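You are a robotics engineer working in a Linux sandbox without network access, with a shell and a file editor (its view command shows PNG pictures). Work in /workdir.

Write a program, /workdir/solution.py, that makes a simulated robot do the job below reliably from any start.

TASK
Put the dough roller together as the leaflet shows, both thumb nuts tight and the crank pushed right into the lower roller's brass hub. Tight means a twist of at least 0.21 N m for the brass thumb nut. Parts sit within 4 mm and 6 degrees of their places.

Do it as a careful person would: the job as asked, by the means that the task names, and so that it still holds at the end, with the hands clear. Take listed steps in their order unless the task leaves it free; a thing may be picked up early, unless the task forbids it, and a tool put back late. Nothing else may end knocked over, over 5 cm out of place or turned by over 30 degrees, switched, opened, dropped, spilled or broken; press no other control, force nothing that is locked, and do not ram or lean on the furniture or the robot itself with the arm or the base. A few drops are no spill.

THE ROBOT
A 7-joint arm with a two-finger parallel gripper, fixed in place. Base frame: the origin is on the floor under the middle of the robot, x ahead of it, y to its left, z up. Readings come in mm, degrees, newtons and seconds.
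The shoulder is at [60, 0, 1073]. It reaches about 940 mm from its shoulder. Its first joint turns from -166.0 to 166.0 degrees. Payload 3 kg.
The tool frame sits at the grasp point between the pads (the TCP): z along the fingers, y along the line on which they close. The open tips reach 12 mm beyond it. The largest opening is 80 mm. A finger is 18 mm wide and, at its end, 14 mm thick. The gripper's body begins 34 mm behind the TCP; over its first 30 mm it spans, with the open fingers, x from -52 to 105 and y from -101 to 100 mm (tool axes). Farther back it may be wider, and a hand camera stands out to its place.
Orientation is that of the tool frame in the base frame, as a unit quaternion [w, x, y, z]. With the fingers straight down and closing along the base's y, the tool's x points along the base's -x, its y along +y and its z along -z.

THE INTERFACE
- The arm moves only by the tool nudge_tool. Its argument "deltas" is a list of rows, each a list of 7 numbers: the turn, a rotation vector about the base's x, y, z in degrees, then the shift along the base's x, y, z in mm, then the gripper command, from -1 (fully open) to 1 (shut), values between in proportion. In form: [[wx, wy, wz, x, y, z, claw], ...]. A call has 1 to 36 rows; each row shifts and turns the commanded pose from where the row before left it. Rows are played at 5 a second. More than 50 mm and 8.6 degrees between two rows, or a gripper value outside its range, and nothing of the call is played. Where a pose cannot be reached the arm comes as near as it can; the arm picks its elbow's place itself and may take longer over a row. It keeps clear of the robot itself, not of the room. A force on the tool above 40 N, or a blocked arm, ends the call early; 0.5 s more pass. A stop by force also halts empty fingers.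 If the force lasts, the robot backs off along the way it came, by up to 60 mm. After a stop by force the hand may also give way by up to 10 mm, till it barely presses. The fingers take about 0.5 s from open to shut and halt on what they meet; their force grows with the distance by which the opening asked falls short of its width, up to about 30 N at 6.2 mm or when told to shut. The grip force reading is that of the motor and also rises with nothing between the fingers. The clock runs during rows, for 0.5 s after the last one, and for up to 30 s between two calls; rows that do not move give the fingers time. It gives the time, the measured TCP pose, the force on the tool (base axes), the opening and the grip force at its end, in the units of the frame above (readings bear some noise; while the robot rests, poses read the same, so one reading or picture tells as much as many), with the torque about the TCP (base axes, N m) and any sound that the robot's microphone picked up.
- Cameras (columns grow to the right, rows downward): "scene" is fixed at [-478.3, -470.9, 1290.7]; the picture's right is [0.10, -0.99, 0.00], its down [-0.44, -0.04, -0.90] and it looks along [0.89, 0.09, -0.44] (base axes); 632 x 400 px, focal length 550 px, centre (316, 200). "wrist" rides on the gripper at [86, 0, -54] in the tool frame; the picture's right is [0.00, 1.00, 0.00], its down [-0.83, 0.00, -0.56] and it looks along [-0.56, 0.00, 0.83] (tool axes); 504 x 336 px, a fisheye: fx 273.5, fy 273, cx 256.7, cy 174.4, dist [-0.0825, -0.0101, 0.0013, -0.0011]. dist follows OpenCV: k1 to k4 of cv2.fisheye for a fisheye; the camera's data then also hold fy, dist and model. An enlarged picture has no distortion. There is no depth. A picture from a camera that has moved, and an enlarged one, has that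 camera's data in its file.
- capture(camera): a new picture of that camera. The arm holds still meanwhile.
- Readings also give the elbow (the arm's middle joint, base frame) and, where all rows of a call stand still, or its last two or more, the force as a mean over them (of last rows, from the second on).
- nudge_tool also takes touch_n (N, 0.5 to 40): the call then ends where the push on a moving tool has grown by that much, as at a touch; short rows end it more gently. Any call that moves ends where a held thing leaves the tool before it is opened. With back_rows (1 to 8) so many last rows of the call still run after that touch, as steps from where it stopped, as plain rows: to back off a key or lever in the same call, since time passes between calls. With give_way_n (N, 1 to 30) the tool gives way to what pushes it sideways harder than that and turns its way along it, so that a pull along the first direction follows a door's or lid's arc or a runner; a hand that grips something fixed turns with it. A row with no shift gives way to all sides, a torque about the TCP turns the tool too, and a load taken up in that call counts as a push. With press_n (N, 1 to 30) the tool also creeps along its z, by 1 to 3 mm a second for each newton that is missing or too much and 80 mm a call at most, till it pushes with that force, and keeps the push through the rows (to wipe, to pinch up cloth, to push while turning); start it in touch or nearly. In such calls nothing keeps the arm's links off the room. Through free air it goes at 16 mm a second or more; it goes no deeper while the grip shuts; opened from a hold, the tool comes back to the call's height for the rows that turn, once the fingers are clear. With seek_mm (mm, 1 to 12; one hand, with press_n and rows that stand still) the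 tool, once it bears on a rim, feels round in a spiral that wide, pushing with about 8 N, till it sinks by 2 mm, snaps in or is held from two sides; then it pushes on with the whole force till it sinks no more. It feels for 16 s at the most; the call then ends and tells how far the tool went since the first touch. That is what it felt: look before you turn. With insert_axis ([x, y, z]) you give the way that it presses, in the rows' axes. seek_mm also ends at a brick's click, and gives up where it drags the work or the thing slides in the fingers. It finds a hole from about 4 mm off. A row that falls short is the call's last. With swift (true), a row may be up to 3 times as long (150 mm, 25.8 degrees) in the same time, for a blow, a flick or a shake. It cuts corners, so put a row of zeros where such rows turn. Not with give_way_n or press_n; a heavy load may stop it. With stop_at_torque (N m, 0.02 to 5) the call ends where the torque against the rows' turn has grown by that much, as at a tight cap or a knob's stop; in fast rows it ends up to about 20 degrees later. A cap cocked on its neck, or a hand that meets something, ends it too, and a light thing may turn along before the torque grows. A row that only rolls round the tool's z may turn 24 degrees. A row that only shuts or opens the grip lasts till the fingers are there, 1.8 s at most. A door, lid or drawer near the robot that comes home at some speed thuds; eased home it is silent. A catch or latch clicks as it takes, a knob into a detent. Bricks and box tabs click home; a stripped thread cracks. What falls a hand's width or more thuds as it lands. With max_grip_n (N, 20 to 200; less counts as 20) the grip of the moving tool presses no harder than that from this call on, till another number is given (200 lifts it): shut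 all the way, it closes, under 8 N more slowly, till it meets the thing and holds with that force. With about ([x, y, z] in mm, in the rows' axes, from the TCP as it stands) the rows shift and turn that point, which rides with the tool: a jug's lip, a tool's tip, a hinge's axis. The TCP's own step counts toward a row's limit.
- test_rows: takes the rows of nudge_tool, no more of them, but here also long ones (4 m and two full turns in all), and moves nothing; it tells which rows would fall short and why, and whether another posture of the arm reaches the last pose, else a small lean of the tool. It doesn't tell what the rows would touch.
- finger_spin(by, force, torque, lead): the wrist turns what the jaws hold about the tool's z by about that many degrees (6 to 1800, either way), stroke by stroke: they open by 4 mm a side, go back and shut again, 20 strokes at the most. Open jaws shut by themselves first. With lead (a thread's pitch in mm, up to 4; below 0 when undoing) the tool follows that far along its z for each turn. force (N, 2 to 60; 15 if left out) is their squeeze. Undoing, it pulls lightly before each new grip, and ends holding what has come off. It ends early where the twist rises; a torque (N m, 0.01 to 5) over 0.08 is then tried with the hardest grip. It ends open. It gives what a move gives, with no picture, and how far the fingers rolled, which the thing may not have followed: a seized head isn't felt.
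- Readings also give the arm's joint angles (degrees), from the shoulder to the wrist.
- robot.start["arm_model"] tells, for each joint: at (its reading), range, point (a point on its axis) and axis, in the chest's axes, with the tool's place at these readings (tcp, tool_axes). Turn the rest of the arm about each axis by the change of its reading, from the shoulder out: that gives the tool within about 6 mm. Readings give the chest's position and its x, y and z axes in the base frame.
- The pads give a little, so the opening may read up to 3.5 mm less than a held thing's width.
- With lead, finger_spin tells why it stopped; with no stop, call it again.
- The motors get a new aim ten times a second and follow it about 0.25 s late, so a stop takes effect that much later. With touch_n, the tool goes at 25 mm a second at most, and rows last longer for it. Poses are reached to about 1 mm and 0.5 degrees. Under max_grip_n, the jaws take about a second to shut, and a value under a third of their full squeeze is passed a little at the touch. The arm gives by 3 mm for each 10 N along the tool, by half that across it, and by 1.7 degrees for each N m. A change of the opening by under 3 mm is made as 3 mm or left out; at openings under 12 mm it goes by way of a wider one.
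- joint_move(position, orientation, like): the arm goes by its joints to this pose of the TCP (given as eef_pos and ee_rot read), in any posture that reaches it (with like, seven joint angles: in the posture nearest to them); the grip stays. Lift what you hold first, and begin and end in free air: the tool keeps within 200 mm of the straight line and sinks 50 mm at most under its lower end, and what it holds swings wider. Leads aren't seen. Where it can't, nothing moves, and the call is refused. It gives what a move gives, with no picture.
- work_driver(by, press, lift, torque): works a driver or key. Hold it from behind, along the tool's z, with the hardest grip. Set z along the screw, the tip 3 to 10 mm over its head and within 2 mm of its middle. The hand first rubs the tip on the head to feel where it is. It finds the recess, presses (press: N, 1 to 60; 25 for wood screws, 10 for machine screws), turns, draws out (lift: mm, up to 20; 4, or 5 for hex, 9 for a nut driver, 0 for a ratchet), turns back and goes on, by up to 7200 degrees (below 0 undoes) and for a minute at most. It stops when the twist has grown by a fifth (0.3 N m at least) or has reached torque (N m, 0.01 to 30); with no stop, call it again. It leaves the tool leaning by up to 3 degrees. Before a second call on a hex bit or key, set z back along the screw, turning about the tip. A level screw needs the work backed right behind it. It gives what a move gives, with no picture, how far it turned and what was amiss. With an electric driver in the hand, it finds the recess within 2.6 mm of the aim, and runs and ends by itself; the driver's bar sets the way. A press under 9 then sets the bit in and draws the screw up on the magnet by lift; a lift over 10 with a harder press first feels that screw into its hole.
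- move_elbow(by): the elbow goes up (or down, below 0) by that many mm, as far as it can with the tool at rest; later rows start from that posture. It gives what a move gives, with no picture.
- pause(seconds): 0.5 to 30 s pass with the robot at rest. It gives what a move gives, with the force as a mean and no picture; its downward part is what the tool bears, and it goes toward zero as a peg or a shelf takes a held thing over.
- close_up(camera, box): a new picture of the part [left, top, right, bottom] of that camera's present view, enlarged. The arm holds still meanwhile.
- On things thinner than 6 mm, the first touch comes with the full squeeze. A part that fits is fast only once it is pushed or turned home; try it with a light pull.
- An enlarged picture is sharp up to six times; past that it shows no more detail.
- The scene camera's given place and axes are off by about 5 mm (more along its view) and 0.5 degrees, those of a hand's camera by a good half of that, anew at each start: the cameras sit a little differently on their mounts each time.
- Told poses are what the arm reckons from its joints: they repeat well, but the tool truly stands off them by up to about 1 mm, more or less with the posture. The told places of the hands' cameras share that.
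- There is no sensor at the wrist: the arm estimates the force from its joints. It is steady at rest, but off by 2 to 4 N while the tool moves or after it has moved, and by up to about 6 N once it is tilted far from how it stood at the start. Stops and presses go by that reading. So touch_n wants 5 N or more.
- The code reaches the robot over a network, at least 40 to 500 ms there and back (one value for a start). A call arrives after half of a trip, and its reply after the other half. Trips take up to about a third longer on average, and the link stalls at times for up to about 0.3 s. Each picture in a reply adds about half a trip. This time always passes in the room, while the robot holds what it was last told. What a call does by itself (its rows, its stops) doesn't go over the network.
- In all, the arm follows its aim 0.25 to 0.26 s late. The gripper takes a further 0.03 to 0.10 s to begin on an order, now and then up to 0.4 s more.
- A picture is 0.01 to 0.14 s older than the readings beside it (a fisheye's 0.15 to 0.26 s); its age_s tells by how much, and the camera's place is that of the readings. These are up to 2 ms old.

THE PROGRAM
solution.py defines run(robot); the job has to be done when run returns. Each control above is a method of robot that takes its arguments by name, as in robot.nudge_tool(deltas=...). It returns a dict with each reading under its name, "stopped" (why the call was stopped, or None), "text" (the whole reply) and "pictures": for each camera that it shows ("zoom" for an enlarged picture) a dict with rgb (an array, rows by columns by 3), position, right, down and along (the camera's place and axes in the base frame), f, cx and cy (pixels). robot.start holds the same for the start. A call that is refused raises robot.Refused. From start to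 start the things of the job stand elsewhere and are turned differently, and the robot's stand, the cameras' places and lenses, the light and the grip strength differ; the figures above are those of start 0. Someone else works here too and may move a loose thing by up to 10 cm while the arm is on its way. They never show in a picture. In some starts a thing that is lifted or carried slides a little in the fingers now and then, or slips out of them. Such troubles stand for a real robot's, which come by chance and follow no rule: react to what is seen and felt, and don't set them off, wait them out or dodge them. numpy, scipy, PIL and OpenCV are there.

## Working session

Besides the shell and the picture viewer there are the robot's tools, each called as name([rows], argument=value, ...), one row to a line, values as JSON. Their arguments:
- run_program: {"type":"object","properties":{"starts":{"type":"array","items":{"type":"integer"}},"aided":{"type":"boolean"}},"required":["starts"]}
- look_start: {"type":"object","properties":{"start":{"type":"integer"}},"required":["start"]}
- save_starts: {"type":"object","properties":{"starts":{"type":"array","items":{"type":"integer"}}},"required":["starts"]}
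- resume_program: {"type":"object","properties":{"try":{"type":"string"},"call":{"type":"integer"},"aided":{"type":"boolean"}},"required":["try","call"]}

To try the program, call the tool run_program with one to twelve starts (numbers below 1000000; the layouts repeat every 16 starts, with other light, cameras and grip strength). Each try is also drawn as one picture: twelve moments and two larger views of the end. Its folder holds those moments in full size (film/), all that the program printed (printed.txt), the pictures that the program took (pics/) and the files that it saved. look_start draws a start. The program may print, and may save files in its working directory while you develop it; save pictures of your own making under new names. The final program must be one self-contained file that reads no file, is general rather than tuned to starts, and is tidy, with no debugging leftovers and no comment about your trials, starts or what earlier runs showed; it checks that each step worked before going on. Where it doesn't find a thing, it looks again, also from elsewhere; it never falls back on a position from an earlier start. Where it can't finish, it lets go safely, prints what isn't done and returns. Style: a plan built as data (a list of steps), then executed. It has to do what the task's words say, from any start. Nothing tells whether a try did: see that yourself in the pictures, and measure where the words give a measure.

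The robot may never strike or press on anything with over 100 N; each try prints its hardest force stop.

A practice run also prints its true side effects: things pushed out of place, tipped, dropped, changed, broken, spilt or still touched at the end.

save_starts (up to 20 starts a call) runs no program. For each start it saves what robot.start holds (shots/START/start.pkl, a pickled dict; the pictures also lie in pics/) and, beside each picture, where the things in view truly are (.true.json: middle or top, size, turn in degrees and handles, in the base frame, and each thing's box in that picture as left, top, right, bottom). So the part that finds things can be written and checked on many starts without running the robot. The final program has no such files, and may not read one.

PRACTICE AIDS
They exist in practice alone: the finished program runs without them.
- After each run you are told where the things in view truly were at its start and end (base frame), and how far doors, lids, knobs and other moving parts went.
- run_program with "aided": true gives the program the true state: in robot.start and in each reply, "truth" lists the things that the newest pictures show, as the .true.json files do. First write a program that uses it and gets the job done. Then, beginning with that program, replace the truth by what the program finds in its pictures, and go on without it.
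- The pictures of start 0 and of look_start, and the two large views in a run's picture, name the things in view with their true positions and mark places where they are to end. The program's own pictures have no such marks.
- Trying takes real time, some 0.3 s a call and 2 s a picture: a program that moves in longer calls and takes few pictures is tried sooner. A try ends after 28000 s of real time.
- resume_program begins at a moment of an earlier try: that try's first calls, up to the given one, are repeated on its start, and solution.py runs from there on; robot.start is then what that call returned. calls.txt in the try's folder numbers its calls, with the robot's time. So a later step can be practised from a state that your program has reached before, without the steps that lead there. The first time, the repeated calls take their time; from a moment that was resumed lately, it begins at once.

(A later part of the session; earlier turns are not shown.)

```bash
cd /workdir; cat runs/021_start17/log.txt; ls runs/021_start17 | head -100 | tr '\n' ' '
```

```text
   0 STEP #0 find the frame and the leaflet t 0.0 J [ 68 -14   0 132   0  61  69]
  31     detect frame o0 sup 0.78 n 2000 d [-0.4  0.3 -2.6  0.   0.  -1.9] at [404.6 380.3 828.1] -31
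  36     detect leaflet o0 sup 0.68 n 699 d [-7.1  4.1  0.3  0.   0.  -1.7] at [610.5 586.1 870.2] -52
  36 STEP #18 measure the frame t 35.9 J [  62   13   19  115   -9   23 -174]
  59     fit frame sup 0.87 n 3000 d [-2.   0.4  3.4 -0.  -0.1  0.2] at [403.1 381.8 740.8  -0.1  -0.  -30.6] mend [ 0.1  0.5 -2.8  0.1  0.2 -0.1]
  59 STEP #31 find the parts t 77.8 J [  58  -13  -10  146  -25   26 -139]
  61     detect bridge plate o0 sup 0.87 n 2000 d [-2.7 -0.1 -0.4  0.   0.   1.3] at [526.4 150.5 752.1] 135
  64     detect cradle o0 sup 0.42 n 1984 d [-2.1  0.7  0.1  0.   0.  -0.3] at [251.6 610.2 756.4] 124
  67     detect drive roller o0 sup 0.67 n 1706 d [ 1.9 -7.  -0.   0.   0.  -2.2] at [227.3 580.3 768.4] -57
  71     detect flour pan o0 sup 0.58 n 1417 d [-3.9  4.6  0.1  0.   0.  -3.3] at [626.3 252.  750.9] 169
  73     detect plain roller o0 sup 0.60 n 1301 d [ 5.   0.4 -0.2  0.   0.  -0.4] at [281.4 632.5 768.3] 124
  75     detect crank o0 sup 0.62 n 1986 d [ 1.9 -3.3 -0.   0.   0.  -2.5] at [365.2 161.  748.8] -67
  77     detect bearing block o0 sup 0.66 n 1683 d [ 3.5  3.   0.   0.   0.  97.9] at [ 58.5 413.  764. ] 143
  79     detect bearing block o0 sup 0.73 n 1153 d [-0.6 -1.5  0.1  0.   0.  19.6] at [154.4 304.5 764.1] 20
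  81     detect bearing block o0 sup 0.66 n 2000 d [ 1.4 -1.1  0.   0.   0.  -9.9] at [252.4 300.9 764. ] -10
  83     detect bearing block o0 sup 0.68 n 2000 d [  2.7   4.7   0.   -0.   -0.  -99.6] at [293.7 258.7 764. ] -100
  84     detect pressure pad o0 sup 0.70 n 1591 d [ 1.2 -0.7 -0.3  0.   0.  21.9] at [108.2 461.3 748.3] 67
  85     detect pressure pad o0 sup 0.69 n 1446 d [ 0.  -2.1 -0.2  0.   0.  71.2] at [191.  403.9 748.4] 71
  85     detect thumb nut o0 sup 0.93 n 520 d [ 4.  -5.9 -0.1  0.   0.  55.2] at [507.  -19.9 749.1] 100
  86     detect thumb nut o0 sup 0.95 n 266 d [  0.7  -9.5   0.    0.    0.  -13.7] at [439.7  12.5 749.2] -14
  86 STEP #31 choose the crank's side t 77.8 J [  58  -13  -10  146  -25   26 -139]
  99   side yaw 149.41193542756955
  99 STEP #33 flour pan onto the base t 104.6 J [ 36  -9   8 158   3  31 -17]
  99   take flour pan [626.3 252.  750.9] cost 0.0 open 18.5
 105     sight flour pan o1 sup 0.81 n 333 d [ 2.9 -4.1  0.3  0.   0.   0.2] at [629.2 247.9 751.2] 169
 114   took True gap 2.6
 127     check_grasp flour pan o2 sup 0.86 n 329 d [-1.8 -0.4  1.   0.4 -0.4  0.2]
 127     fit frame sup 0.88 n 489 d [-0.3 -0.5 -0.1  0.   0.  -0. ]
 141     stop #50 ommanded pose now lies on the row's line, as far along as the tool got [377.4, 334.4, 783.2] F [-0.5, -0.3, 1.1] gap 2.6
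 141   inserted [-0.2 -0.6  0.5 -0.  -0.2 -0.1] F [-0.5 -0.3  1.1]
 148     check_seat flour pan o3 sup 0.98 n 219 d [-1.4  1.3  1.8 -0.6 -0.1  0. ]
 148 STEP #54 first lower bearing block t 153.0 J [ 35   9  14 131 -17  48 -48]
 150   take bearing block [ 58.5 413.  764. ] cost 0.5 open 40.8
 157     sight bearing block o4 sup 0.90 n 500 d [-0.2  1.1  0.2  0.  -0.  -0.2] at [ 58.4 414.2 764.2] 143
 164   took True gap 24.7
 174     check_grasp bearing block o5 sup 0.84 n 500 d [ 0.6 -0.1 -0.5 -0.1 -0.5 -0.1]
 174     fit frame sup 0.73 n 319 d [-0.5 -0.9 -0.1 -0.   0.1 -0.2]
 180   inserted [-0.3 -0.2 32.  -0.   0.1 -0.2] F [0.9 2.8 2.5]
 186     check_seat bearing block o6 sup 0.91 n 500 d [0.6 0.1 1.9 0.2 0.4 0.1]
 186 STEP #74 second lower bearing block t 200.1 J [  24    7   31  135   -6   40 -100]
 187   take bearing block [252.4 300.9 764. ] cost 0.5 open 40.8
 192     sight bearing block o7 sup 0.95 n 500 d [-0.3  1.3  0.2  0.  -0.   2.2] at [252.  302.1 764.2] -8
 198   took True gap 24.7
 208     check_grasp bearing block o8 sup 0.75 n 500 d [-0.5 -0.1 -0.5 -0.1  0.   0.2]
 208     fit frame sup 0.77 n 359 d [ 0.1 -0.3 -0.1  0.  -0.  -0. ]
 215   inserted [-0.4 -0.6 32.2  0.   0.4 -0.2] F [-1.   0.4  1.5]
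 220     check_seat bearing block o9 sup 0.93 n 500 d [-0.1 -0.1  0.6  0.1 -0.3 -0.4]
 220 STEP #91 drive roller t 240.8 J [  27   11    9  128   -3   41 -101]
 221   take drive roller [227.3 580.3 768.4] cost 2.0 open 60.4
 225     sight drive roller o10 sup 0.78 n 399 d [ 0.4  0.4 -0.1 -0.   0.   0.1] at [227.7 580.7 768.3] -57
 233   took True gap 44.2
 240     check_grasp drive roller o11 sup 0.81 n 306 d [-1.3 -0.1  0.6 -0.   0.5  0.1]
 240     fit frame sup 0.75 n 331 d [ 0.4 -0.  -0.  -0.   0.   0. ]
 248     stop #111 ommanded pose now lies on the row's line, as far along as the tool got [379.2, 395.8, 834.0] F [1.3, 0.1, -2.2] gap 44.2
 248   inserted [0.3 0.2 0.3 0.2 0.1 0.1] F [ 1.3  0.1 -2.2]
 254     check_seat drive roller o12 sup 0.87 n 368 d [ 2.   0.4  1.4 -1.9 -0.5 -0. ]
 254 STEP #115 first upper bearing block t 286.1 J [ 52  -2   5 133   0  49  87]
 254   take bearing block [293.7 258.7 764. ] cost 0.0 open 40.8
 260     sight bearing block o13 sup 0.86 n 500 d [-0.1  1.2  0.2 -0.   0.  -0.9] at [293.5 259.9 764.2] -100
 267   took True gap 24.7
 275     check_grasp bearing block o14 sup 0.85 n 494 d [-0.9 -0.1 -0.5  0.1  0.2 -0.1]
 275     fit frame sup 0.96 n 274 d [-0.   0.4 -0.  -0.  -0.   0.1]
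 285     check_grasp bearing block o15 sup 0.76 n 500 d [ 0.1  0.1 -0.  -0.  -0.2  0. ]
 285     fit frame sup 0.95 n 236 d [-0.4  0.1 -0.  -0.  -0.  -0. ]
 293     stop #132 ommanded pose now lies on the row's line, as far along as the tool got [330.2, 426.1, 880.7] F [-0.8, -1.1, 2.6] gap 24.7
 293   inserted [-0.1  0.   1.1 -0.2 -0.1 -0.3] F [-0.8 -1.1  2.6]
 298     check_seat bearing block o16 sup 0.91 n 448 d [-0.3 -0.3  0.8 -0.2 -0.1 -0.1]
 298 STEP #136 second upper bearing block t 335.0 J [  60   -1   -2  147    1   23 -183]
 298   take bearing block [154.4 304.5 764.1] cost 0.0 open 40.8
 304     sight bearing block o17 sup 0.92 n 500 d [-0.1  1.4  0.1  0.   0.  -0.5] at [154.3 305.9 764.2] 19
 314   took True gap 24.7
 323     check_grasp bearing block o18 sup 0.88 n 490 d [-1.4 -0.1 -0.8  0.1  0.4 -0.1]
 323     fit frame sup 1.00 n 258 d [-0.2 -0.  -0.1  0.  -0.  -0. ]
 333     stop #154 ommanded pose now lies on the row's line, as far along as the tool got [475.2, 338.2, 880.2] F [-0.6, 0.3, 2.0] gap 24.7
 333   inserted [-0.5  0.4  0.6 -0.1 -0.   0. ] F [-0.6  0.3  2. ]
 339     check_seat bearing block o19 sup 0.89 n 500 d [-0.5 -0.1  0.6  0.1 -0.   0. ]
 339 STEP #158 plain roller t 376.1 J [ 20  15  23 119 -16  58 -27]
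 339   take plain roller [281.4 632.5 768.3] cost 1.75 open 60.4
 344     sight plain roller o20 sup 0.48 n 351 d [ 1.1 -0.6  0.2  0.1  0.  -0.3] at [282.5 631.9 768.5] 123
 344   TROUBLE #161 take the plain roller is not where it was
 344   look_again
 369     detect bridge plate o0 sup 0.81 n 1938 d [ 2.1  0.1 -0.5  0.   0.  -0.2] at [526.1 150.8 752. ] -45
 372     detect cradle o0 sup 0.47 n 1984 d [ 0.7 -0.5 -0.1  0.   0.  -0.5] at [249.4 609.  756.1] 124
 373     detect plain roller o0 sup 0.52 n 1127 d [ 8.5  4.5  0.   0.   0.  -0.8] at [288.2 636.6 768.5] 123
 374     detect crank o0 sup 0.63 n 1500 d [ 0.7  1.   0.1  0.   0.  -2.6] at [363.4 165.2 748.9] -67
 375     detect pressure pad o0 sup 0.75 n 1452 d [ 0.7 -2.1 -0.3  0.   0.  71.2] at [190.7 403.9 748.3] 71
 376     detect pressure pad o0 sup 0.66 n 1587 d [ 1.7 -0.2 -0.5  0.   0.  22. ] at [107.7 461.8 748.2] 67
 376   take plain roller [288.2 636.6 768.5] cost 0.0 open 60.4
 386     sight plain roller o21 sup 0.69 n 298 d [-0.8 -9.  -0.1  0.   0.   0.1] at [287.4 627.7 768.3] 123
 386   took False gap 60.8
 386   take plain roller [287.4 627.7 768.3] cost 1.25 open 60.4
 389     sight plain roller o22 sup 0.46 n 350 d [-4.7  4.1  0.1  0.1  0.  -0. ] at [282.7 631.8 768.5] 123
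 389   TROUBLE #182 take the plain roller is not where it was
 389   look_again
 416     detect bridge plate o0 sup 0.87 n 1620 d [ 2.1  0.1 -0.4  0.   0.  -0.2] at [526.1 150.7 752. ] -45
 418     detect cradle o0 sup 0.36 n 1896 d [-0.5  0.5 -0.1  0.   0.   1.4] at [248.2 609.9 756.2] 126
 419     detect plain roller o0 sup 0.54 n 1346 d [ 0.8  0.2  0.   0.   0.  -0.3] at [280.5 632.3 768.5] 124
 420     detect crank o0 sup 0.63 n 1652 d [ 0.5  1.7 -0.1  0.   0.  -2. ] at [363.3 165.9 748.7] -66
 421     detect pressure pad o0 sup 0.66 n 1526 d [ 0.7 -1.9 -0.3  0.   0.  69.3] at [190.7 404.1 748.3] 69
 422     detect pressure pad o0 sup 0.71 n 1589 d [-1.9 -0.2 -0.4  0.   0.  21.5] at [108.1 461.8 748.2] 66
 422     detect thumb nut o0 sup 0.86 n 298 d [ -3.4   2.   -0.    0.    0.  -82.9] at [506.6 -20.  749.1] -38
 423   take plain roller [280.5 632.3 768.5] cost 1.25 open 60.4
 433     sight plain roller o23 sup 0.42 n 351 d [ 4.   1.  -0.  -0.  -0.   1.6] at [284.5 633.4 768.5] 125
 433   TROUBLE #200 take the plain roller is not where it was
 433   look_again
 458     detect bridge plate o0 sup 0.76 n 2000 d [ 2.5  0.1 -0.7  0.   0.  -0. ] at [526.5 150.8 751.8] -45
 460     detect cradle o0 sup 0.46 n 1792 d [ 0.1  1.8 -0.2  0.   0.  -1.5] at [248.8 611.3 756.1] -56
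 462     detect plain roller o0 sup 0.52 n 1263 d [ 0.9 -7.8 -0.1  0.   0.  -1. ] at [280.6 632.6 768.4] 123
 463     detect crank o0 sup 0.79 n 1473 d [-3.6  1.  -0.1  0.   0.  -2.5] at [363.6 165.2 748.7] -66
 463     detect pressure pad o0 sup 0.74 n 747 d [ 1.3 -1.9 -0.1  0.   0.  70.4] at [191.3 404.1 748.5] 70
 464     detect pressure pad o0 sup 0.77 n 929 d [-1.7 -0.3 -0.2  0.   0.  21.8] at [108.3 461.7 748.5] 67
 464     detect thumb nut o0 sup 0.93 n 260 d [  0.7   1.9  -0.    0.    0.  -13.9] at [506.7 -20.1 749.2] -14
 465     detect thumb nut o0 sup 0.96 n 260 d [ 1.5  3.  -0.   0.   0.  27.7] at [439.5  13.  749.2] 73
 465   take plain roller [280.6 632.6 768.4] cost 1.75 open 60.4
 474     sight plain roller o24 sup 0.48 n 351 d [ 0.9 -1.6 -0.   0.   0.   0.3] at [281.6 631.  768.3] 123
 474   TROUBLE #218 take the plain roller is not where it was
 474   look_again
 502     detect bridge plate o0 sup 0.83 n 1950 d [ 2.3  0.2 -0.5  0.   0.  -0.2] at [526.3 150.8 751.9] -45
 504     detect cradle o0 sup 0.47 n 1985 d [ 0.8 -0.7 -0.1  0.   0.  -0.6] at [249.5 608.8 756.2] 124
 506     detect plain roller o0 sup 0.50 n 1128 d [ 8.4  4.5 -0.1  0.   0.  -0.8] at [288.2 636.6 768.4] 123
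 506     detect crank o0 sup 0.62 n 1500 d [ 0.7  1.3  0.1  0.   0.  -2.5] at [363.4 165.5 748.8] -66
 507     detect pressure pad o0 sup 0.74 n 1296 d [ 0.6 -1.8 -0.3  0.   0.  71.4] at [190.6 404.2 748.3] 71
 508     detect pressure pad o0 sup 0.70 n 1587 d [-2.2 -0.3 -0.4  0.   0.  22. ] at [107.8 461.7 748.2] 67
 509   take plain roller [288.2 636.6 768.4] cost 0.0 open 60.4
 517     sight plain roller o25 sup 0.65 n 300 d [-0.8 -9.1 -0.2  0.   0.   0. ] at [287.3 627.5 768.2] 123
 517   took False gap 60.8
 518   take plain roller [287.3 627.5 768.2] cost 1.25 open 60.4
 521     sight plain roller o26 sup 0.44 n 349 d [-3.7  5.3  0.1  0.   0.   1.1] at [283.6 632.8 768.3] 125
 521   TROUBLE #239 take the plain roller is not where it was
 521   look_again
 545     detect bridge plate o0 sup 0.86 n 1612 d [ 2.3 -0.  -0.5  0.   0.  -0.2] at [526.3 150.6 752. ] -45
 547     detect cradle o0 sup 0.36 n 1893 d [-0.8  0.6 -0.1  0.   0.   1.6] at [247.9 610.1 756.2] 126
 548     detect plain roller o0 sup 0.53 n 1343 d [ 0.2 -7.7  0.1  0.   0.   0. ] at [279.9 632.8 768.5] 124
 549     detect crank o0 sup 0.62 n 1639 d [ 0.4  1.8 -0.1  0.   0.  -2.3] at [363.2 166.  748.6] -66
 550     detect pressure pad o0 sup 0.69 n 1526 d [ 0.6 -1.9 -0.3  0.   0.  70.9] at [190.6 404.1 748.3] 71
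 551     detect pressure pad o0 sup 0.71 n 1589 d [ 1.8 -0.1 -0.4  0.   0.  21.4] at [107.8 461.9 748.2] 66
 551     detect thumb nut o0 sup 0.85 n 297 d [-3.  2. -0.  0.  0.  0.] at [507.  -20.  749.1] 0
 551   take plain roller [279.9 632.8 768.5] cost 1.25 open 60.4
 560     sight plain roller o27 sup 0.48 n 354 d [ 1.6 -1.8 -0.  -0.  -0.  -1.3] at [281.5 631.  768.5] 123
 560   TROUBLE #257 take the plain roller is not where it was
 560   look_again
 585     detect bridge plate o0 sup 0.76 n 2000 d [ 2.5  0.1 -0.7  0.   0.  -0. ] at [526.5 150.8 751.8] -45
 587     detect cradle o0 sup 0.44 n 1796 d [-0.3  1.  -0.2  0.   0.  -1.5] at [248.4 610.5 756.1] 123
 588     detect plain roller o0 sup 0.52 n 1236 d [ 1.  -0.1 -0.2  0.   0.  -2.1] at [280.7 632.  768.3] -57
 589     detect crank o0 sup 0.77 n 1480 d [ 0.8  0.8 -0.1  0.   0.  -2.5] at [363.5 165.1 748.7] -67
 590     detect pressure pad o0 sup 0.76 n 936 d [-1.9 -0.3 -0.2  0.   0.  22.1] at [108.1 461.7 748.5] 67
 590     detect pressure pad o0 sup 0.78 n 747 d [ 0.6 -2.2 -0.1  0.   0.  70.8] at [190.6 403.8 748.6] 71
 591     detect thumb nut o0 sup 0.92 n 260 d [ 0.9 -2.2 -0.   0.   0.   0. ] at [506.9 -20.2 749.1] 45
 591     detect thumb nut o0 sup 0.95 n 260 d [  1.6   2.9  -0.    0.    0.  -41.4] at [439.6  12.9 749.2] -41
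 591   take plain roller [280.7 632.  768.3] cost 1.25 open 60.4
 600     sight plain roller o28 sup 0.45 n 353 d [ 0.4 -0.9 -0.1 -0.   0.  -0.2] at [281.1 631.  768.2] -57
 600   TROUBLE #275 take the plain roller is not where it was
 602 END
calls.txt film film.png log.txt o001.pkl o001_sight_flour_pan.jpg o002.pkl o002_check_grasp_flour_pan.jpg o003.pkl o003_check_seat_flour_pan.jpg o004.pkl o004_sight_bearing_block.jpg o005.pkl o005_check_grasp_bearing_block.jpg o006.pkl o006_check_seat_bearing_block.jpg o007.pkl o007_sight_bearing_block.jpg o008.pkl o008_check_grasp_bearing_block.jpg o009.pkl o009_check_seat_bearing_block.jpg o010.pkl o010_sight_drive_roller.jpg o011.pkl o011_check_grasp_drive_roller.jpg o012.pkl o012_check_seat_drive_roller.jpg o013.pkl o013_sight_bearing_block.jpg o014.pkl o014_check_grasp_bearing_block.jpg o015.pkl o015_check_grasp_bearing_block.jpg o016.pkl o016_check_seat_bearing_block.jpg o017.pkl o017_sight_bearing_block.jpg o018.pkl o018_check_grasp_bearing_block.jpg o019.pkl o019_check_seat_bearing_block.jpg o020.pkl o020_sight_plain_roller.jpg o021.pkl o021_sight_plain_roller.jpg o022.pkl o022_sight_plain_roller.jpg o023.pkl o023_sight_plain_roller.jpg o024.pkl o024_sight_plain_roller.jpg o025.pkl o025_sight_plain_roller.jpg o026.pkl o026_sight_plain_roller.jpg o027.pkl o027_sight_plain_roller.jpg o028.pkl o028_sight_plain_roller.jpg pics printed.txt solution.py state0.pkl state115.pkl state136.pkl state158.pkl state18.pkl state31.pkl state33.pkl state54.pkl state74.pkl state91.pkl 
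```

```bash
cd /workdir; cat runs/021_start19/log.txt | cut -c1-200 | head -170
```

```text
   0 STEP #0 find the frame and the leaflet t 0.0 J [ 16 -22   2 148   1  54  18]
  31     detect frame o0 sup 0.56 n 2000 d [ 3.1 10.5  2.3  0.   0.   1.4] at [383.1 435.7 832.9] 138
  37     detect leaflet o0 sup 0.81 n 725 d [-0.4 -0.9  0.3  0.   0.  -0.5] at [525.9 721.4 875. ] -55
  37 STEP #18 measure the frame t 30.1 J [   2   13   18  115   -9   23 -174]
  58     fit frame sup 0.83 n 2970 d [-1.5 -0.5 -1.6  0.  -0.  -0.7] at [384.6 435.1 740.6   0.    0.  137.5] mend [1.6 0.  0.8 0.1 0.  0.3]
  58 STEP #31 find the parts t 66.4 J [  33   -9   21  141  -13   25 -148]
  59     detect bridge plate o0 sup 0.81 n 2000 d [-3.   1.2 -0.5  0.   0.   3.3] at [555.2 204.1 751.9] -42
  62     detect cradle o0 sup 0.43 n 1929 d [ 3.   4.1 -0.1  0.   0.   2.8] at [213.5 667.9 756. ] -52
  65     detect drive roller o0 sup 0.63 n 1704 d [-2.2 -0.1 -0.   0.   0.   3.5] at [189.9 631.8 768.3] -51
  68     detect flour pan o0 sup 0.59 n 1559 d [-2.2 -3.2 -0.1  0.   0.   5.3] at [653.  354.4 750.5] 139
  71     detect plain roller o0 sup 0.59 n 1136 d [ 1.1  4.2 -0.1  0.   0.  -4.4] at [239.  688.2 768.2] 129
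  72     detect crank o0 sup 0.76 n 2000 d [-1.5 -0.3  0.2  0.   0.   3.2] at [415.4 177.6 748.8] -137
  74     detect bearing block o0 sup 0.53 n 1856 d [  2.3   0.3  -0.1  -0.   -0.  -92.3] at [120.3 437.5 763.8] -92
  76     detect bearing block o0 sup 0.65 n 1919 d [ 2.9  1.3  0.2  0.   0.  27.4] at [288.9 314.5 764. ] 27
  78     detect bearing block o0 sup 0.62 n 1500 d [-2.7  1.5 -0.   0.   0.   3.1] at [ 23.3 566.7 763.8] 48
  80     detect bearing block o0 sup 0.58 n 2000 d [ 1.8  2.6 -0.   0.   0.   8.7] at [487.8 519.8 763.8] 54
  81     detect pressure pad o0 sup 0.63 n 1404 d [  0.5  -2.   -0.2   0.    0.  -18.4] at [178.5 415.2 748.3] 27
  83     detect pressure pad o0 sup 0.69 n 1274 d [-0.5  1.5 -0.1  0.   0.  22.7] at [233.5 366.7 748.4] 23
  83     detect thumb nut o0 sup 0.81 n 520 d [-1.9 -1.1 -0.1  0.   0.  83. ] at [516.1 128.1 748.9] 128
  84     detect thumb nut o0 sup 0.78 n 472 d [ -1.9   1.   -0.1   0.    0.  -55.3] at [608.1  46.2 748.9] -10
  84 STEP #31 choose the crank's side t 66.4 J [  33   -9   21  141  -13   25 -148]
  95   side yaw 137.46447677229406
  95 STEP #33 flour pan onto the base t 92.3 J [ 17  -6  39 153   7  32   2]
  96   take flour pan [653.  354.4 750.5] cost 0.0 open 18.5
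 101     sight flour pan o1 sup 0.87 n 332 d [ 2.1  0.6 -0.   0.   0.  -0.3] at [655.1 355.  750.5] 139
 110   took True gap 2.9
 125     check_grasp flour pan o2 sup 0.88 n 310 d [ 0.7 -1.1  5.5  1.9  0.8  0.4]
 125     fit frame sup 0.90 n 476 d [ 0.1  0.1  0.  -0.  -0.   0. ]
 142     stop #54 ommanded pose now lies on the row's line, as far along as the tool got [347.3, 395.0, 788.0] F [1.6, 0.1, 0.4] gap 2.9
 142   inserted [ 0.3  0.2  0.9  0.1 -0.4  0. ] F [1.6 0.1 0.4]
 148     check_seat flour pan o3 sup 0.92 n 366 d [-0.6 -0.7  0.7 -0.5  0.3  0.4]
 148 STEP #58 first lower bearing block t 142.6 J [  9  19  47 123 -26  56 -26]
 150   take bearing block [120.3 437.5 763.8] cost 0.5 open 40.8
 156     sight bearing block o4 sup 0.99 n 500 d [-0.   1.1  0.3  0.  -0.  -4.3] at [120.3 438.6 764.1] -97
 162   took True gap 25.1
 169     check_grasp bearing block o5 sup 0.85 n 494 d [-0.7 -0.2  2.2  0.   0.5 -0.1]
 169     fit frame sup 0.95 n 342 d [ 0.1 -0.1 -0.   0.  -0.   0.1]
 175   inserted [ 0.3  0.8 30.1 -0.  -0.1  0.4] F [ 1.5 -0.4 -1. ]
 180     check_seat bearing block o6 sup 0.91 n 500 d [0.2 0.3 1.  0.3 0.2 0.3]
 181 STEP #76 second lower bearing block t 179.8 J [ 13  19  47 124 -20  44 -75]
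 182   take bearing block [288.9 314.5 764. ] cost 0.5 open 40.8
 186     sight bearing block o7 sup 0.95 n 500 d [ 0.2  1.6  0.1  0.   0.  -0.9] at [289.1 316.1 764.1] 27
 193   took True gap 25.1
 200     check_grasp bearing block o8 sup 0.76 n 500 d [-0.3 -0.1 -0.3 -0.2 -0.   0. ]
 200     fit frame sup 0.76 n 360 d [ 0.4  0.6 -0.  -0.   0.   0. ]
 206   inserted [-0.4  0.  32.2  0.2  0.1  0.1] F [ 1.5 -0.8 -0.3]
 212     check_seat bearing block o9 sup 0.93 n 500 d [-0.1  0.3  1.5  0.1 -0.3 -0.2]
 212 STEP #94 drive roller t 214.2 J [ 20  11  22 129  -6  41 -81]
 212   take drive roller [189.9 631.8 768.3] cost 0.5 open 60.4
 217     sight drive roller o10 sup 0.83 n 393 d [ 1.1 -0.2  0.2  0.   0.  -0.2] at [191.  631.6 768.5] -51
 224     stop #106 e held thing left the tool; the commanded pose is now the measured one [182.6, 640.7, 822.0] F [1.2, -1.7, -2.7] gap 0.0
 224   TROUBLE #106 take the drive roller slipped out of the fingers
 224   look_again
 247     detect bridge plate o0 sup 0.76 n 1839 d [-3.2  1.7 -0.6  0.   0.   3.2] at [555.  204.6 751.8] -42
 249     detect cradle o0 sup 0.44 n 1878 d [ 9.1  6.4 -0.3  0.   0.   3.6] at [219.6 670.2 755.9] -51
 250     detect drive roller o0 sup 0.59 n 1701 d [-3.9 -0.9 -0.1  0.   0.   3.4] at [188.2 630.9 768.3] -51
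 252     detect plain roller o0 sup 0.53 n 1125 d [ 0.9  4.7 -0.1  0.   0.  -4.4] at [238.9 688.7 768.3] 129
 253     detect crank o0 sup 0.70 n 1592 d [-1.4 -0.5  0.1  0.   0.   3.3] at [415.4 177.5 748.8] -137
 254     detect bearing block o0 sup 0.63 n 2000 d [ 1.7  2.6 -0.1  0.   0.   8.7] at [487.7 519.8 763.8] 54
 255     detect bearing block o0 sup 0.57 n 1500 d [-2.9  1.2 -0.   0.   0.   4.1] at [ 23.1 566.4 763.8] 49
 256     detect pressure pad o0 sup 0.69 n 1406 d [  0.1  -1.7  -0.1   0.    0.  -18.2] at [178.1 415.5 748.4] 27
 257     detect pressure pad o0 sup 0.71 n 1280 d [ -0.8   1.6  -0.1   0.    0.  -22.8] at [233.2 366.8 748.4] 22
 257     detect thumb nut o0 sup 0.83 n 485 d [-2.   3.8 -0.2  0.   0.  55.3] at [516.  129.  748.9] 100
 258     detect thumb nut o0 sup 0.72 n 329 d [-1.8  1.4 -0.1  0.   0.  27.6] at [608.2  46.6 749. ] 73
 258   take drive roller [188.2 630.9 768.3] cost 0.0 open 60.4
 269     sight drive roller o11 sup 0.85 n 355 d [ 1.3 -0.1  0.3  0.   0.  -0.1] at [189.5 630.8 768.6] -51
 273   took True gap 44.4
 282     check_grasp drive roller o12 sup 0.82 n 207 d [-1.5 -0.1  0.6  0.   0.8 -0. ]
 282     fit frame sup 0.70 n 336 d [ 0.2 -0.   0.  -0.  -0.   0. ]
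 291   inserted [ 0.2  0.2 -0.3 -0.2 -0.1 -0.2] F [ 1.5  1.  -2. ]
 296     check_seat drive roller o13 sup 0.88 n 365 d [ 0.4 -0.1 -0.6 -2.4  0.6 -0.2]
 296 STEP #142 first upper bearing block t 313.5 J [ 67   6  -6 122   1  52 103]
 296   take bearing block [ 23.1 566.4 763.8] cost 0.0 open 40.8
 304     sight bearing block o14 sup 0.00 n 500 d [  8.    3.9  -0.    0.    0.  -11.3] at [ 31.  570.3 763.8] 38
 304   TROUBLE #145 take the bearing block is not where it was
 304   look_again
 333     detect bridge plate o0 sup 0.80 n 1837 d [-3.1  1.7 -0.5  0.   0.  -4.9] at [555.2 204.6 751.8] 138
 335     detect cradle o0 sup 0.43 n 1931 d [-0.4 -1.  -0.2  0.   0.   4.7] at [210.1 662.8 756. ] -50
 337     detect plain roller o0 sup 0.51 n 1114 d [ 0.8  4.2  0.1  0.   0.  -4.7] at [238.8 688.2 768.4] 129
 338     detect crank o0 sup 0.72 n 1593 d [-1.1 -0.2  0.   0.   0.   3.6] at [415.7 177.8 748.7] -137
 339     detect bearing block o0 sup 0.56 n 1904 d [  0.5  -3.8  -0.1   0.    0.  -10.9] at [ 58.5 493.4 763.7] 34
 340     detect bearing block o0 sup 0.62 n 2000 d [ 1.7  2.5 -0.1  0.   0.   8.6] at [487.7 519.7 763.7] 54
 341     detect pressure pad o0 sup 0.69 n 1409 d [  0.2  -1.5  -0.1   0.    0.  -17.2] at [178.2 415.7 748.4] 28
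 342     detect pressure pad o0 sup 0.69 n 1289 d [ -0.7   1.8  -0.1   0.    0.  -22. ] at [233.3 367.  748.4] 23
 343     detect thumb nut o0 sup 0.86 n 486 d [-1.8  3.9 -0.1  0.   0.  55.3] at [516.2 129.1 748.9] 55
 343     detect thumb nut o0 sup 0.80 n 319 d [ -2.    1.3  -0.1   0.    0.  -69.1] at [608.   46.5 749. ] -69
 343   take bearing block [ 58.5 493.4 763.7] cost 0.0 open 40.8
 358     sight bearing block o15 sup 0.98 n 500 d [0.7 0.7 0.3 0.  0.  3.4] at [ 59.2 494.1 764. ] 37
 366   took True gap 25.1
 375     check_grasp bearing block o16 sup 0.89 n 495 d [-0.2 -0.2  2.5 -0.2  0.2 -0. ]
 375     fit frame sup 0.94 n 264 d [-0.3 -0.1  0.   0.  -0.   0.1]
 383     stop #179 ommanded pose now lies on the row's line, as far along as the tool got [321.9, 492.6, 883.7] F [1.9, -0.5, -1.0] gap 24.9
 383   inserted [ 0.1 -0.   1.1 -0.2 -0.   0.2] F [ 1.9 -0.5 -1. ]
 388     check_seat bearing block o17 sup 0.87 n 500 d [-0.5  0.6 -0.8  1.3 -0.1 -0.4]
 388 STEP #183 second upper bearing block t 402.6 J [ 52  19  11 112  -5  62  -1]
 389   take bearing block [487.7 519.7 763.7] cost 2.0 open 39.7
 393     sight bearing block o18 sup 0.97 n 500 d [-0.1  0.2  0.3  0.  -0.  -1.5] at [487.6 519.9 764.1] 52
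 401   took True gap 23.1
 401   put_down
 405     stop #196 e held thing left the tool; the commanded pose is now the measured one heard: thud [79.3, 530.8, 861.0] F [0.6, -1.0, -1.3] gap 0.0
 405   TROUBLE #196 put_down the bearing block slipped out of the fingers
 405   look_again
 431     detect bridge plate o0 sup 0.76 n 1841 d [-3.3  1.9 -0.6  0.   0.  -4.8] at [554.9 204.8 751.8] 138
 433     detect cradle o0 sup 0.41 n 1939 d [-0.  -0.8 -0.2  0.   0.   4.3] at [210.5 662.9 756. ] -50
 435     detect plain roller o0 sup 0.53 n 1122 d [ 0.6  4.4  0.   0.   0.  -4.4] at [238.6 688.4 768.4] 129
 435     detect crank o0 sup 0.72 n 1582 d [-1.6 -0.2  0.1  0.   0.   3. ] at [415.3 177.8 748.7] -137
 437     detect bearing block o0 sup 0.62 n 1720 d [ 4.   1.6 -0.1  0.   0.   7. ] at [ 50.  490.8 763.8] 7
 438     detect pressure pad o0 sup 0.70 n 1490 d [  0.4  -1.8  -0.1   0.    0.  -16.6] at [178.4 415.4 748.4] 28
 439     detect pressure pad o0 sup 0.68 n 1267 d [-0.6  1.6 -0.   0.   0.  24.6] at [233.4 366.8 748.4] 25
 439     detect thumb nut o0 sup 0.84 n 482 d [ -2.   -0.1  -0.2   0.    0.  -82.9] at [516.  129.1 748.9] -38
 440     detect thumb nut o0 sup 0.76 n 322 d [ -1.9   1.5  -0.1   0.    0.  -41.4] at [608.1  46.7 749. ] 4
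 440   take bearing block [ 50.  490.8 763.8] cost 0.0 open 40.8
 449     sight bearing block o19 sup 0.86 n 500 d [-0.5  0.   0.4  0.   0.  -0.7] at [ 49.5 490.8 764.1] 6
 455   took True gap 25.1
 460     stop #220 e held thing left the tool; the commanded pose is now the measured one heard: thud [260.2, 475.6, 989.2] F [0.2, -0.4, -2.1] gap 0.0
 460   TROUBLE #220 insert the bearing block slipped out of the fingers
 460   look_again
 483     detect bridge plate o0 sup 0.86 n 1750 d [-3.   1.2 -0.4  0.   0.   3.4] at [555.2 204.1 751.9] -41
 486     detect cradle o0 sup 0.36 n 1914 d [-3.5 -0.6 -0.2  0.   0.  -4.5] at [207.  663.2 755.9] 129
 487     detect plain roller o0 sup 0.51 n 1397 d [-7.7  4.4 -0.1  0.   0.   3.4] at [238.7 688.4 768.3] -51
 488     detect crank o0 sup 0.62 n 1974 d [-1.2 -0.1  0.2  0.   0.   3.3] at [415.6 177.9 748.8] -137
 490     detect bearing block o0 sup 0.53 n 1929 d [-2.2  4.5 -0.1  0.   0.  27.6] at [231.8 477.7 763.7] 73
 491     detect pressure pad o0 sup 0.69 n 1526 d [  0.4  -2.   -0.1   0.    0.  -17. ] at [178.4 415.2 748.4] 28
 492     detect pressure pad o0 sup 0.74 n 1594 d [ -0.7   1.6  -0.2   0.    0.  -22.2] at [233.3 366.8 748.3] 23
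 492     detect thumb nut o0 sup 0.81 n 288 d [-2.4  1.2 -0.   0.   0.  55.3] at [607.6  46.4 749. ] 100
 493     detect thumb nut o0 sup 0.82 n 390 d [-2.2  3.8 -0.1  0.   0.  -0. ] at [515.8 129.  748.9] 0
 493   take bearing block [231.8 477.7 763.7] cost 0.0 open 40.8
 508     sight bearing block o20 sup 0.97 n 500 d [ 0.6  0.9  0.4 -0.  -0.   3.6] at [232.4 478.5 764.1] 76
 515   took True gap 25.1
 522     check_grasp bearing block o21 sup 0.90 n 500 d [-0.1 -0.3 -0.2  0.2  0.3 -0.1]
 522     fit frame sup 1.00 n 255 d [ 0.1 -0.1 -0.   0.   0.  -0.1]
 533     stop #256 ommanded pose now lies on the row's line, as far along as the tool got [447.4, 378.4, 881.0] F [1.0, -2.6, -0.1] gap 25.1
 533   inserted [ 0.3 -0.7  1.1  0.1 -0.2  0. ] F [ 1.  -2.6 -0.1]
 537     check_seat bearing block o22 sup 0.90 n 453 d [ 0.4 -0.1  0.9 -0.1  0.1 -0.2]
 537 STEP #260 plain roller t 560.1 J [ 20  18  26 115 -10  61   4]
 538   take plain roller [238.7 688.4 768.3] cost 1.25 open 60.4
 542     sight plain roller o23 sup 0.47 n 296 d [ 4.9 -5.6 -0.  -0.  -0.  -0.1] at [243.6 682.7 768.3] -51
 542   TROUBLE #263 take the plain roller is not where it was
 542   look_again
 564     detect bridge plate o0 sup 0.81 n 1839 d [ 1.8  1.6 -0.5  0.   0.  -4.9] at [555.  204.6 751.8] 138
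 565     detect cradle o0 sup 0.43 n 1936 d [-4.8 -0.9 -0.2  0.   0.  -3.6] at [210.2 662.9 756. ] 130
 567     detect plain roller o0 sup 0.50 n 1118 d [ -2.3 -12.7   0.    0.    0.   -5.9] at [239.  688.  768.4] -51
 567     detect crank o0 sup 0.66 n 1601 d [-1.  -0.3  0.1  0.   0.   3.6] at [415.4 177.6 748.8] -137
 568     detect pressure pad o0 sup 0.69 n 1259 d [  0.5   1.8   0.    0.    0.  -22.9] at [233.5 367.  748.5] 22
 569     detect pressure pad o0 sup 0.70 n 1478 d [  1.2   2.4  -0.1   0.    0.  -19.4] at [178.2 415.6 748.4] 26
 570     detect thumb nut o0 sup 0.87 n 483 d [-1.   4.  -0.2  0.   0.  27.6] at [516.  129.2 748.9] 28
 570     detect thumb nut o0 sup 0.77 n 321 d [-0.9  1.4 -0.1  0.   0.  69.1] at [608.1  46.6 749. ] 114
 570   take plain roller [239.  688.  768.4] cost 1.25 open 60.4
 581     sight plain roller o24 sup 0.47 n 352 d [ 1.5  0.   0.1  0.   0.  -0.1] at [240.5 688.  768.5] -51
 581   TROUBLE #281 take the plain roller is not where it was
 581   look_again
 606     detect bridge plate o0 sup 0.85 n 1764 d [-3.1  1.3 -0.5  0.   0.   3.4] at [555.1 204.2 751.9] -42
 608     detect cradle o0 sup 0.37 n 1916 d [-0.5 -3.5 -0.2  0.   0.   4.5] at [210.  660.2 755.9] -50
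 610     detect plain roller o0 sup 0.51 n 1407 d [-7.3  4.4  0.   0.   0.   3. ] at [239.  688.4 768.3] -51
 611     detect crank o0 sup 0.64 n 1973 d [-1.7 -0.1  0.2  0.   0.   3.1] at [415.2 177.8 748.9] -137
 612     detect pressure pad o0 sup 0.68 n 1527 d [  0.5  -2.1  -0.    0.    0.  -17.3] at [178.5 415.1 748.5] 28
 613     detect pressure pad o0 sup 0.72 n 1594 d [ -0.9   1.8  -0.1   0.    0.  -22.6] at [233.1 367.  748.4] 22
 613     detect thumb nut o0 sup 0.78 n 284 d [ -2.6   5.   -0.    0.    0.  -69.1] at [607.4  46.2 749. ] -69
 614     detect thumb nut o0 sup 0.80 n 390 d [ -2.2   4.   -0.1   0.    0.  -27.7] at [515.8 129.2 748.9] -28
 614   take plain roller [239.  688.4 768.3] cost 1.25 open 60.4
 625     sight plain roller o25 sup 0.51 n 340 d [ 4.2 -6.  -0.1  0.   0.   0.5] at [243.2 682.5 768.3] -51
 625   TROUBLE #299 take the plain roller is not where it was
 625   look_again
 651     detect bridge plate o0 sup 0.73 n 2000 d [-2.8  1.6 -0.7  0.   0.   3.5] at [555.5 204.6 751.7] -41
 653     detect cradle o0 sup 0.49 n 1908 d [ 2.5 -4.1 -0.3  0.   0.  -4.7] at [213.  659.7 755.9] 129
 655     detect plain roller o0 sup 0.52 n 1292 d [-8.2  4.5 -0.   0.   0.   3.6] at [238.2 688.5 768.3] -51
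 655     detect crank o0 sup 0.75 n 1500 d [ 2.7 -0.6  0.1  0.   0.   3. ] at [415.1 177.3 748.7] -137
 656     detect pressure pad o0 sup 0.75 n 831 d [  0.5  -2.    0.1   0.    0.  -16.9] at [178.5 415.2 748.6] 28
 657     detect pressure pad o0 sup 0.73 n 1115 d [ -0.8  -2.4  -0.    0.    0.  -20.9] at [233.2 366.8 748.5] 24
 657     detect thumb nut o0 sup 0.69 n 390 d [ -1.6   1.8  -0.1   0.    0.  -41.5] at [608.4  47.  748.9] -41
```

```bash
cd /workdir; cat tools/mont.py; python tools/mont.py /tmp/m.jpg 3 1 runs/021_start17/o020_*.jpg runs/021_start17/o021_*.jpg runs/021_start17/o022_*.jpg runs/021_start17/o010_*.jpg runs/021_start19/o023_*.jpg runs/021_start19/o024_*.jpg; ls runs/021_start17/pics | head -70 | tr '\n' ' '
```

```text
import sys
from PIL import Image, ImageDraw
# mont.py out cols scale files...
out,cols,scale=sys.argv[1],int(sys.argv[2]),float(sys.argv[3])
ims=[Image.open(f).convert('RGB') for f in sys.argv[4:]]
ims=[i.resize((int(i.width*scale),int(i.height*scale)),Image.LANCZOS) for i in ims]
w=max(i.width for i in ims);h=max(i.height for i in ims)
rows=(len(ims)+cols-1)//cols
m=Image.new('RGB',(w*cols,h*rows))
for k,(i,f) in enumerate(zip(ims,sys.argv[4:])):
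    m.paste(i,((k%cols)*w,(k//cols)*h))
    ImageDraw.Draw(m).text(((k%cols)*w+3,(k//cols)*h+3),f.split('/')[-1],fill=(255,255,0))
m.save(out)
000_scene.json 000_scene.png 000_wrist.json 000_wrist.png 003_wrist.json 003_wrist.png 007_wrist.json 007_wrist.png 010_wrist.json 010_wrist.png 013_wrist.json 013_wrist.png 016_wrist.json 016_wrist.png 018_wrist.json 018_wrist.png 021_wrist.json 021_wrist.png 023_wrist.json 023_wrist.png 027_zoom.json 027_zoom.png 030_zoom.json 030_zoom.png 032_zoom.json 032_zoom.png 035_zoom.json 035_zoom.png 037_zoom.json 037_zoom.png 040_zoom.json 040_zoom.png 043_zoom.json 043_zoom.png 047_zoom.json 047_zoom.png 060_zoom.json 060_zoom.png 070_zoom.json 070_zoom.png 074_zoom.json 074_zoom.png 087_zoom.json 087_zoom.png 094_zoom.json 094_zoom.png 097_zoom.json 097_zoom.png 106_zoom.json 106_zoom.png 114_zoom.json 114_zoom.png 117_zoom.json 117_zoom.png 130_zoom.json 130_zoom.png 141_zoom.json 141_zoom.png 144_zoom.json 144_zoom.png 153_zoom.json 153_zoom.png 156_zoom.json 156_zoom.png 164_zoom.json 164_zoom.png 168_zoom.json 168_zoom.png 179_zoom.json 179_zoom.png 
```

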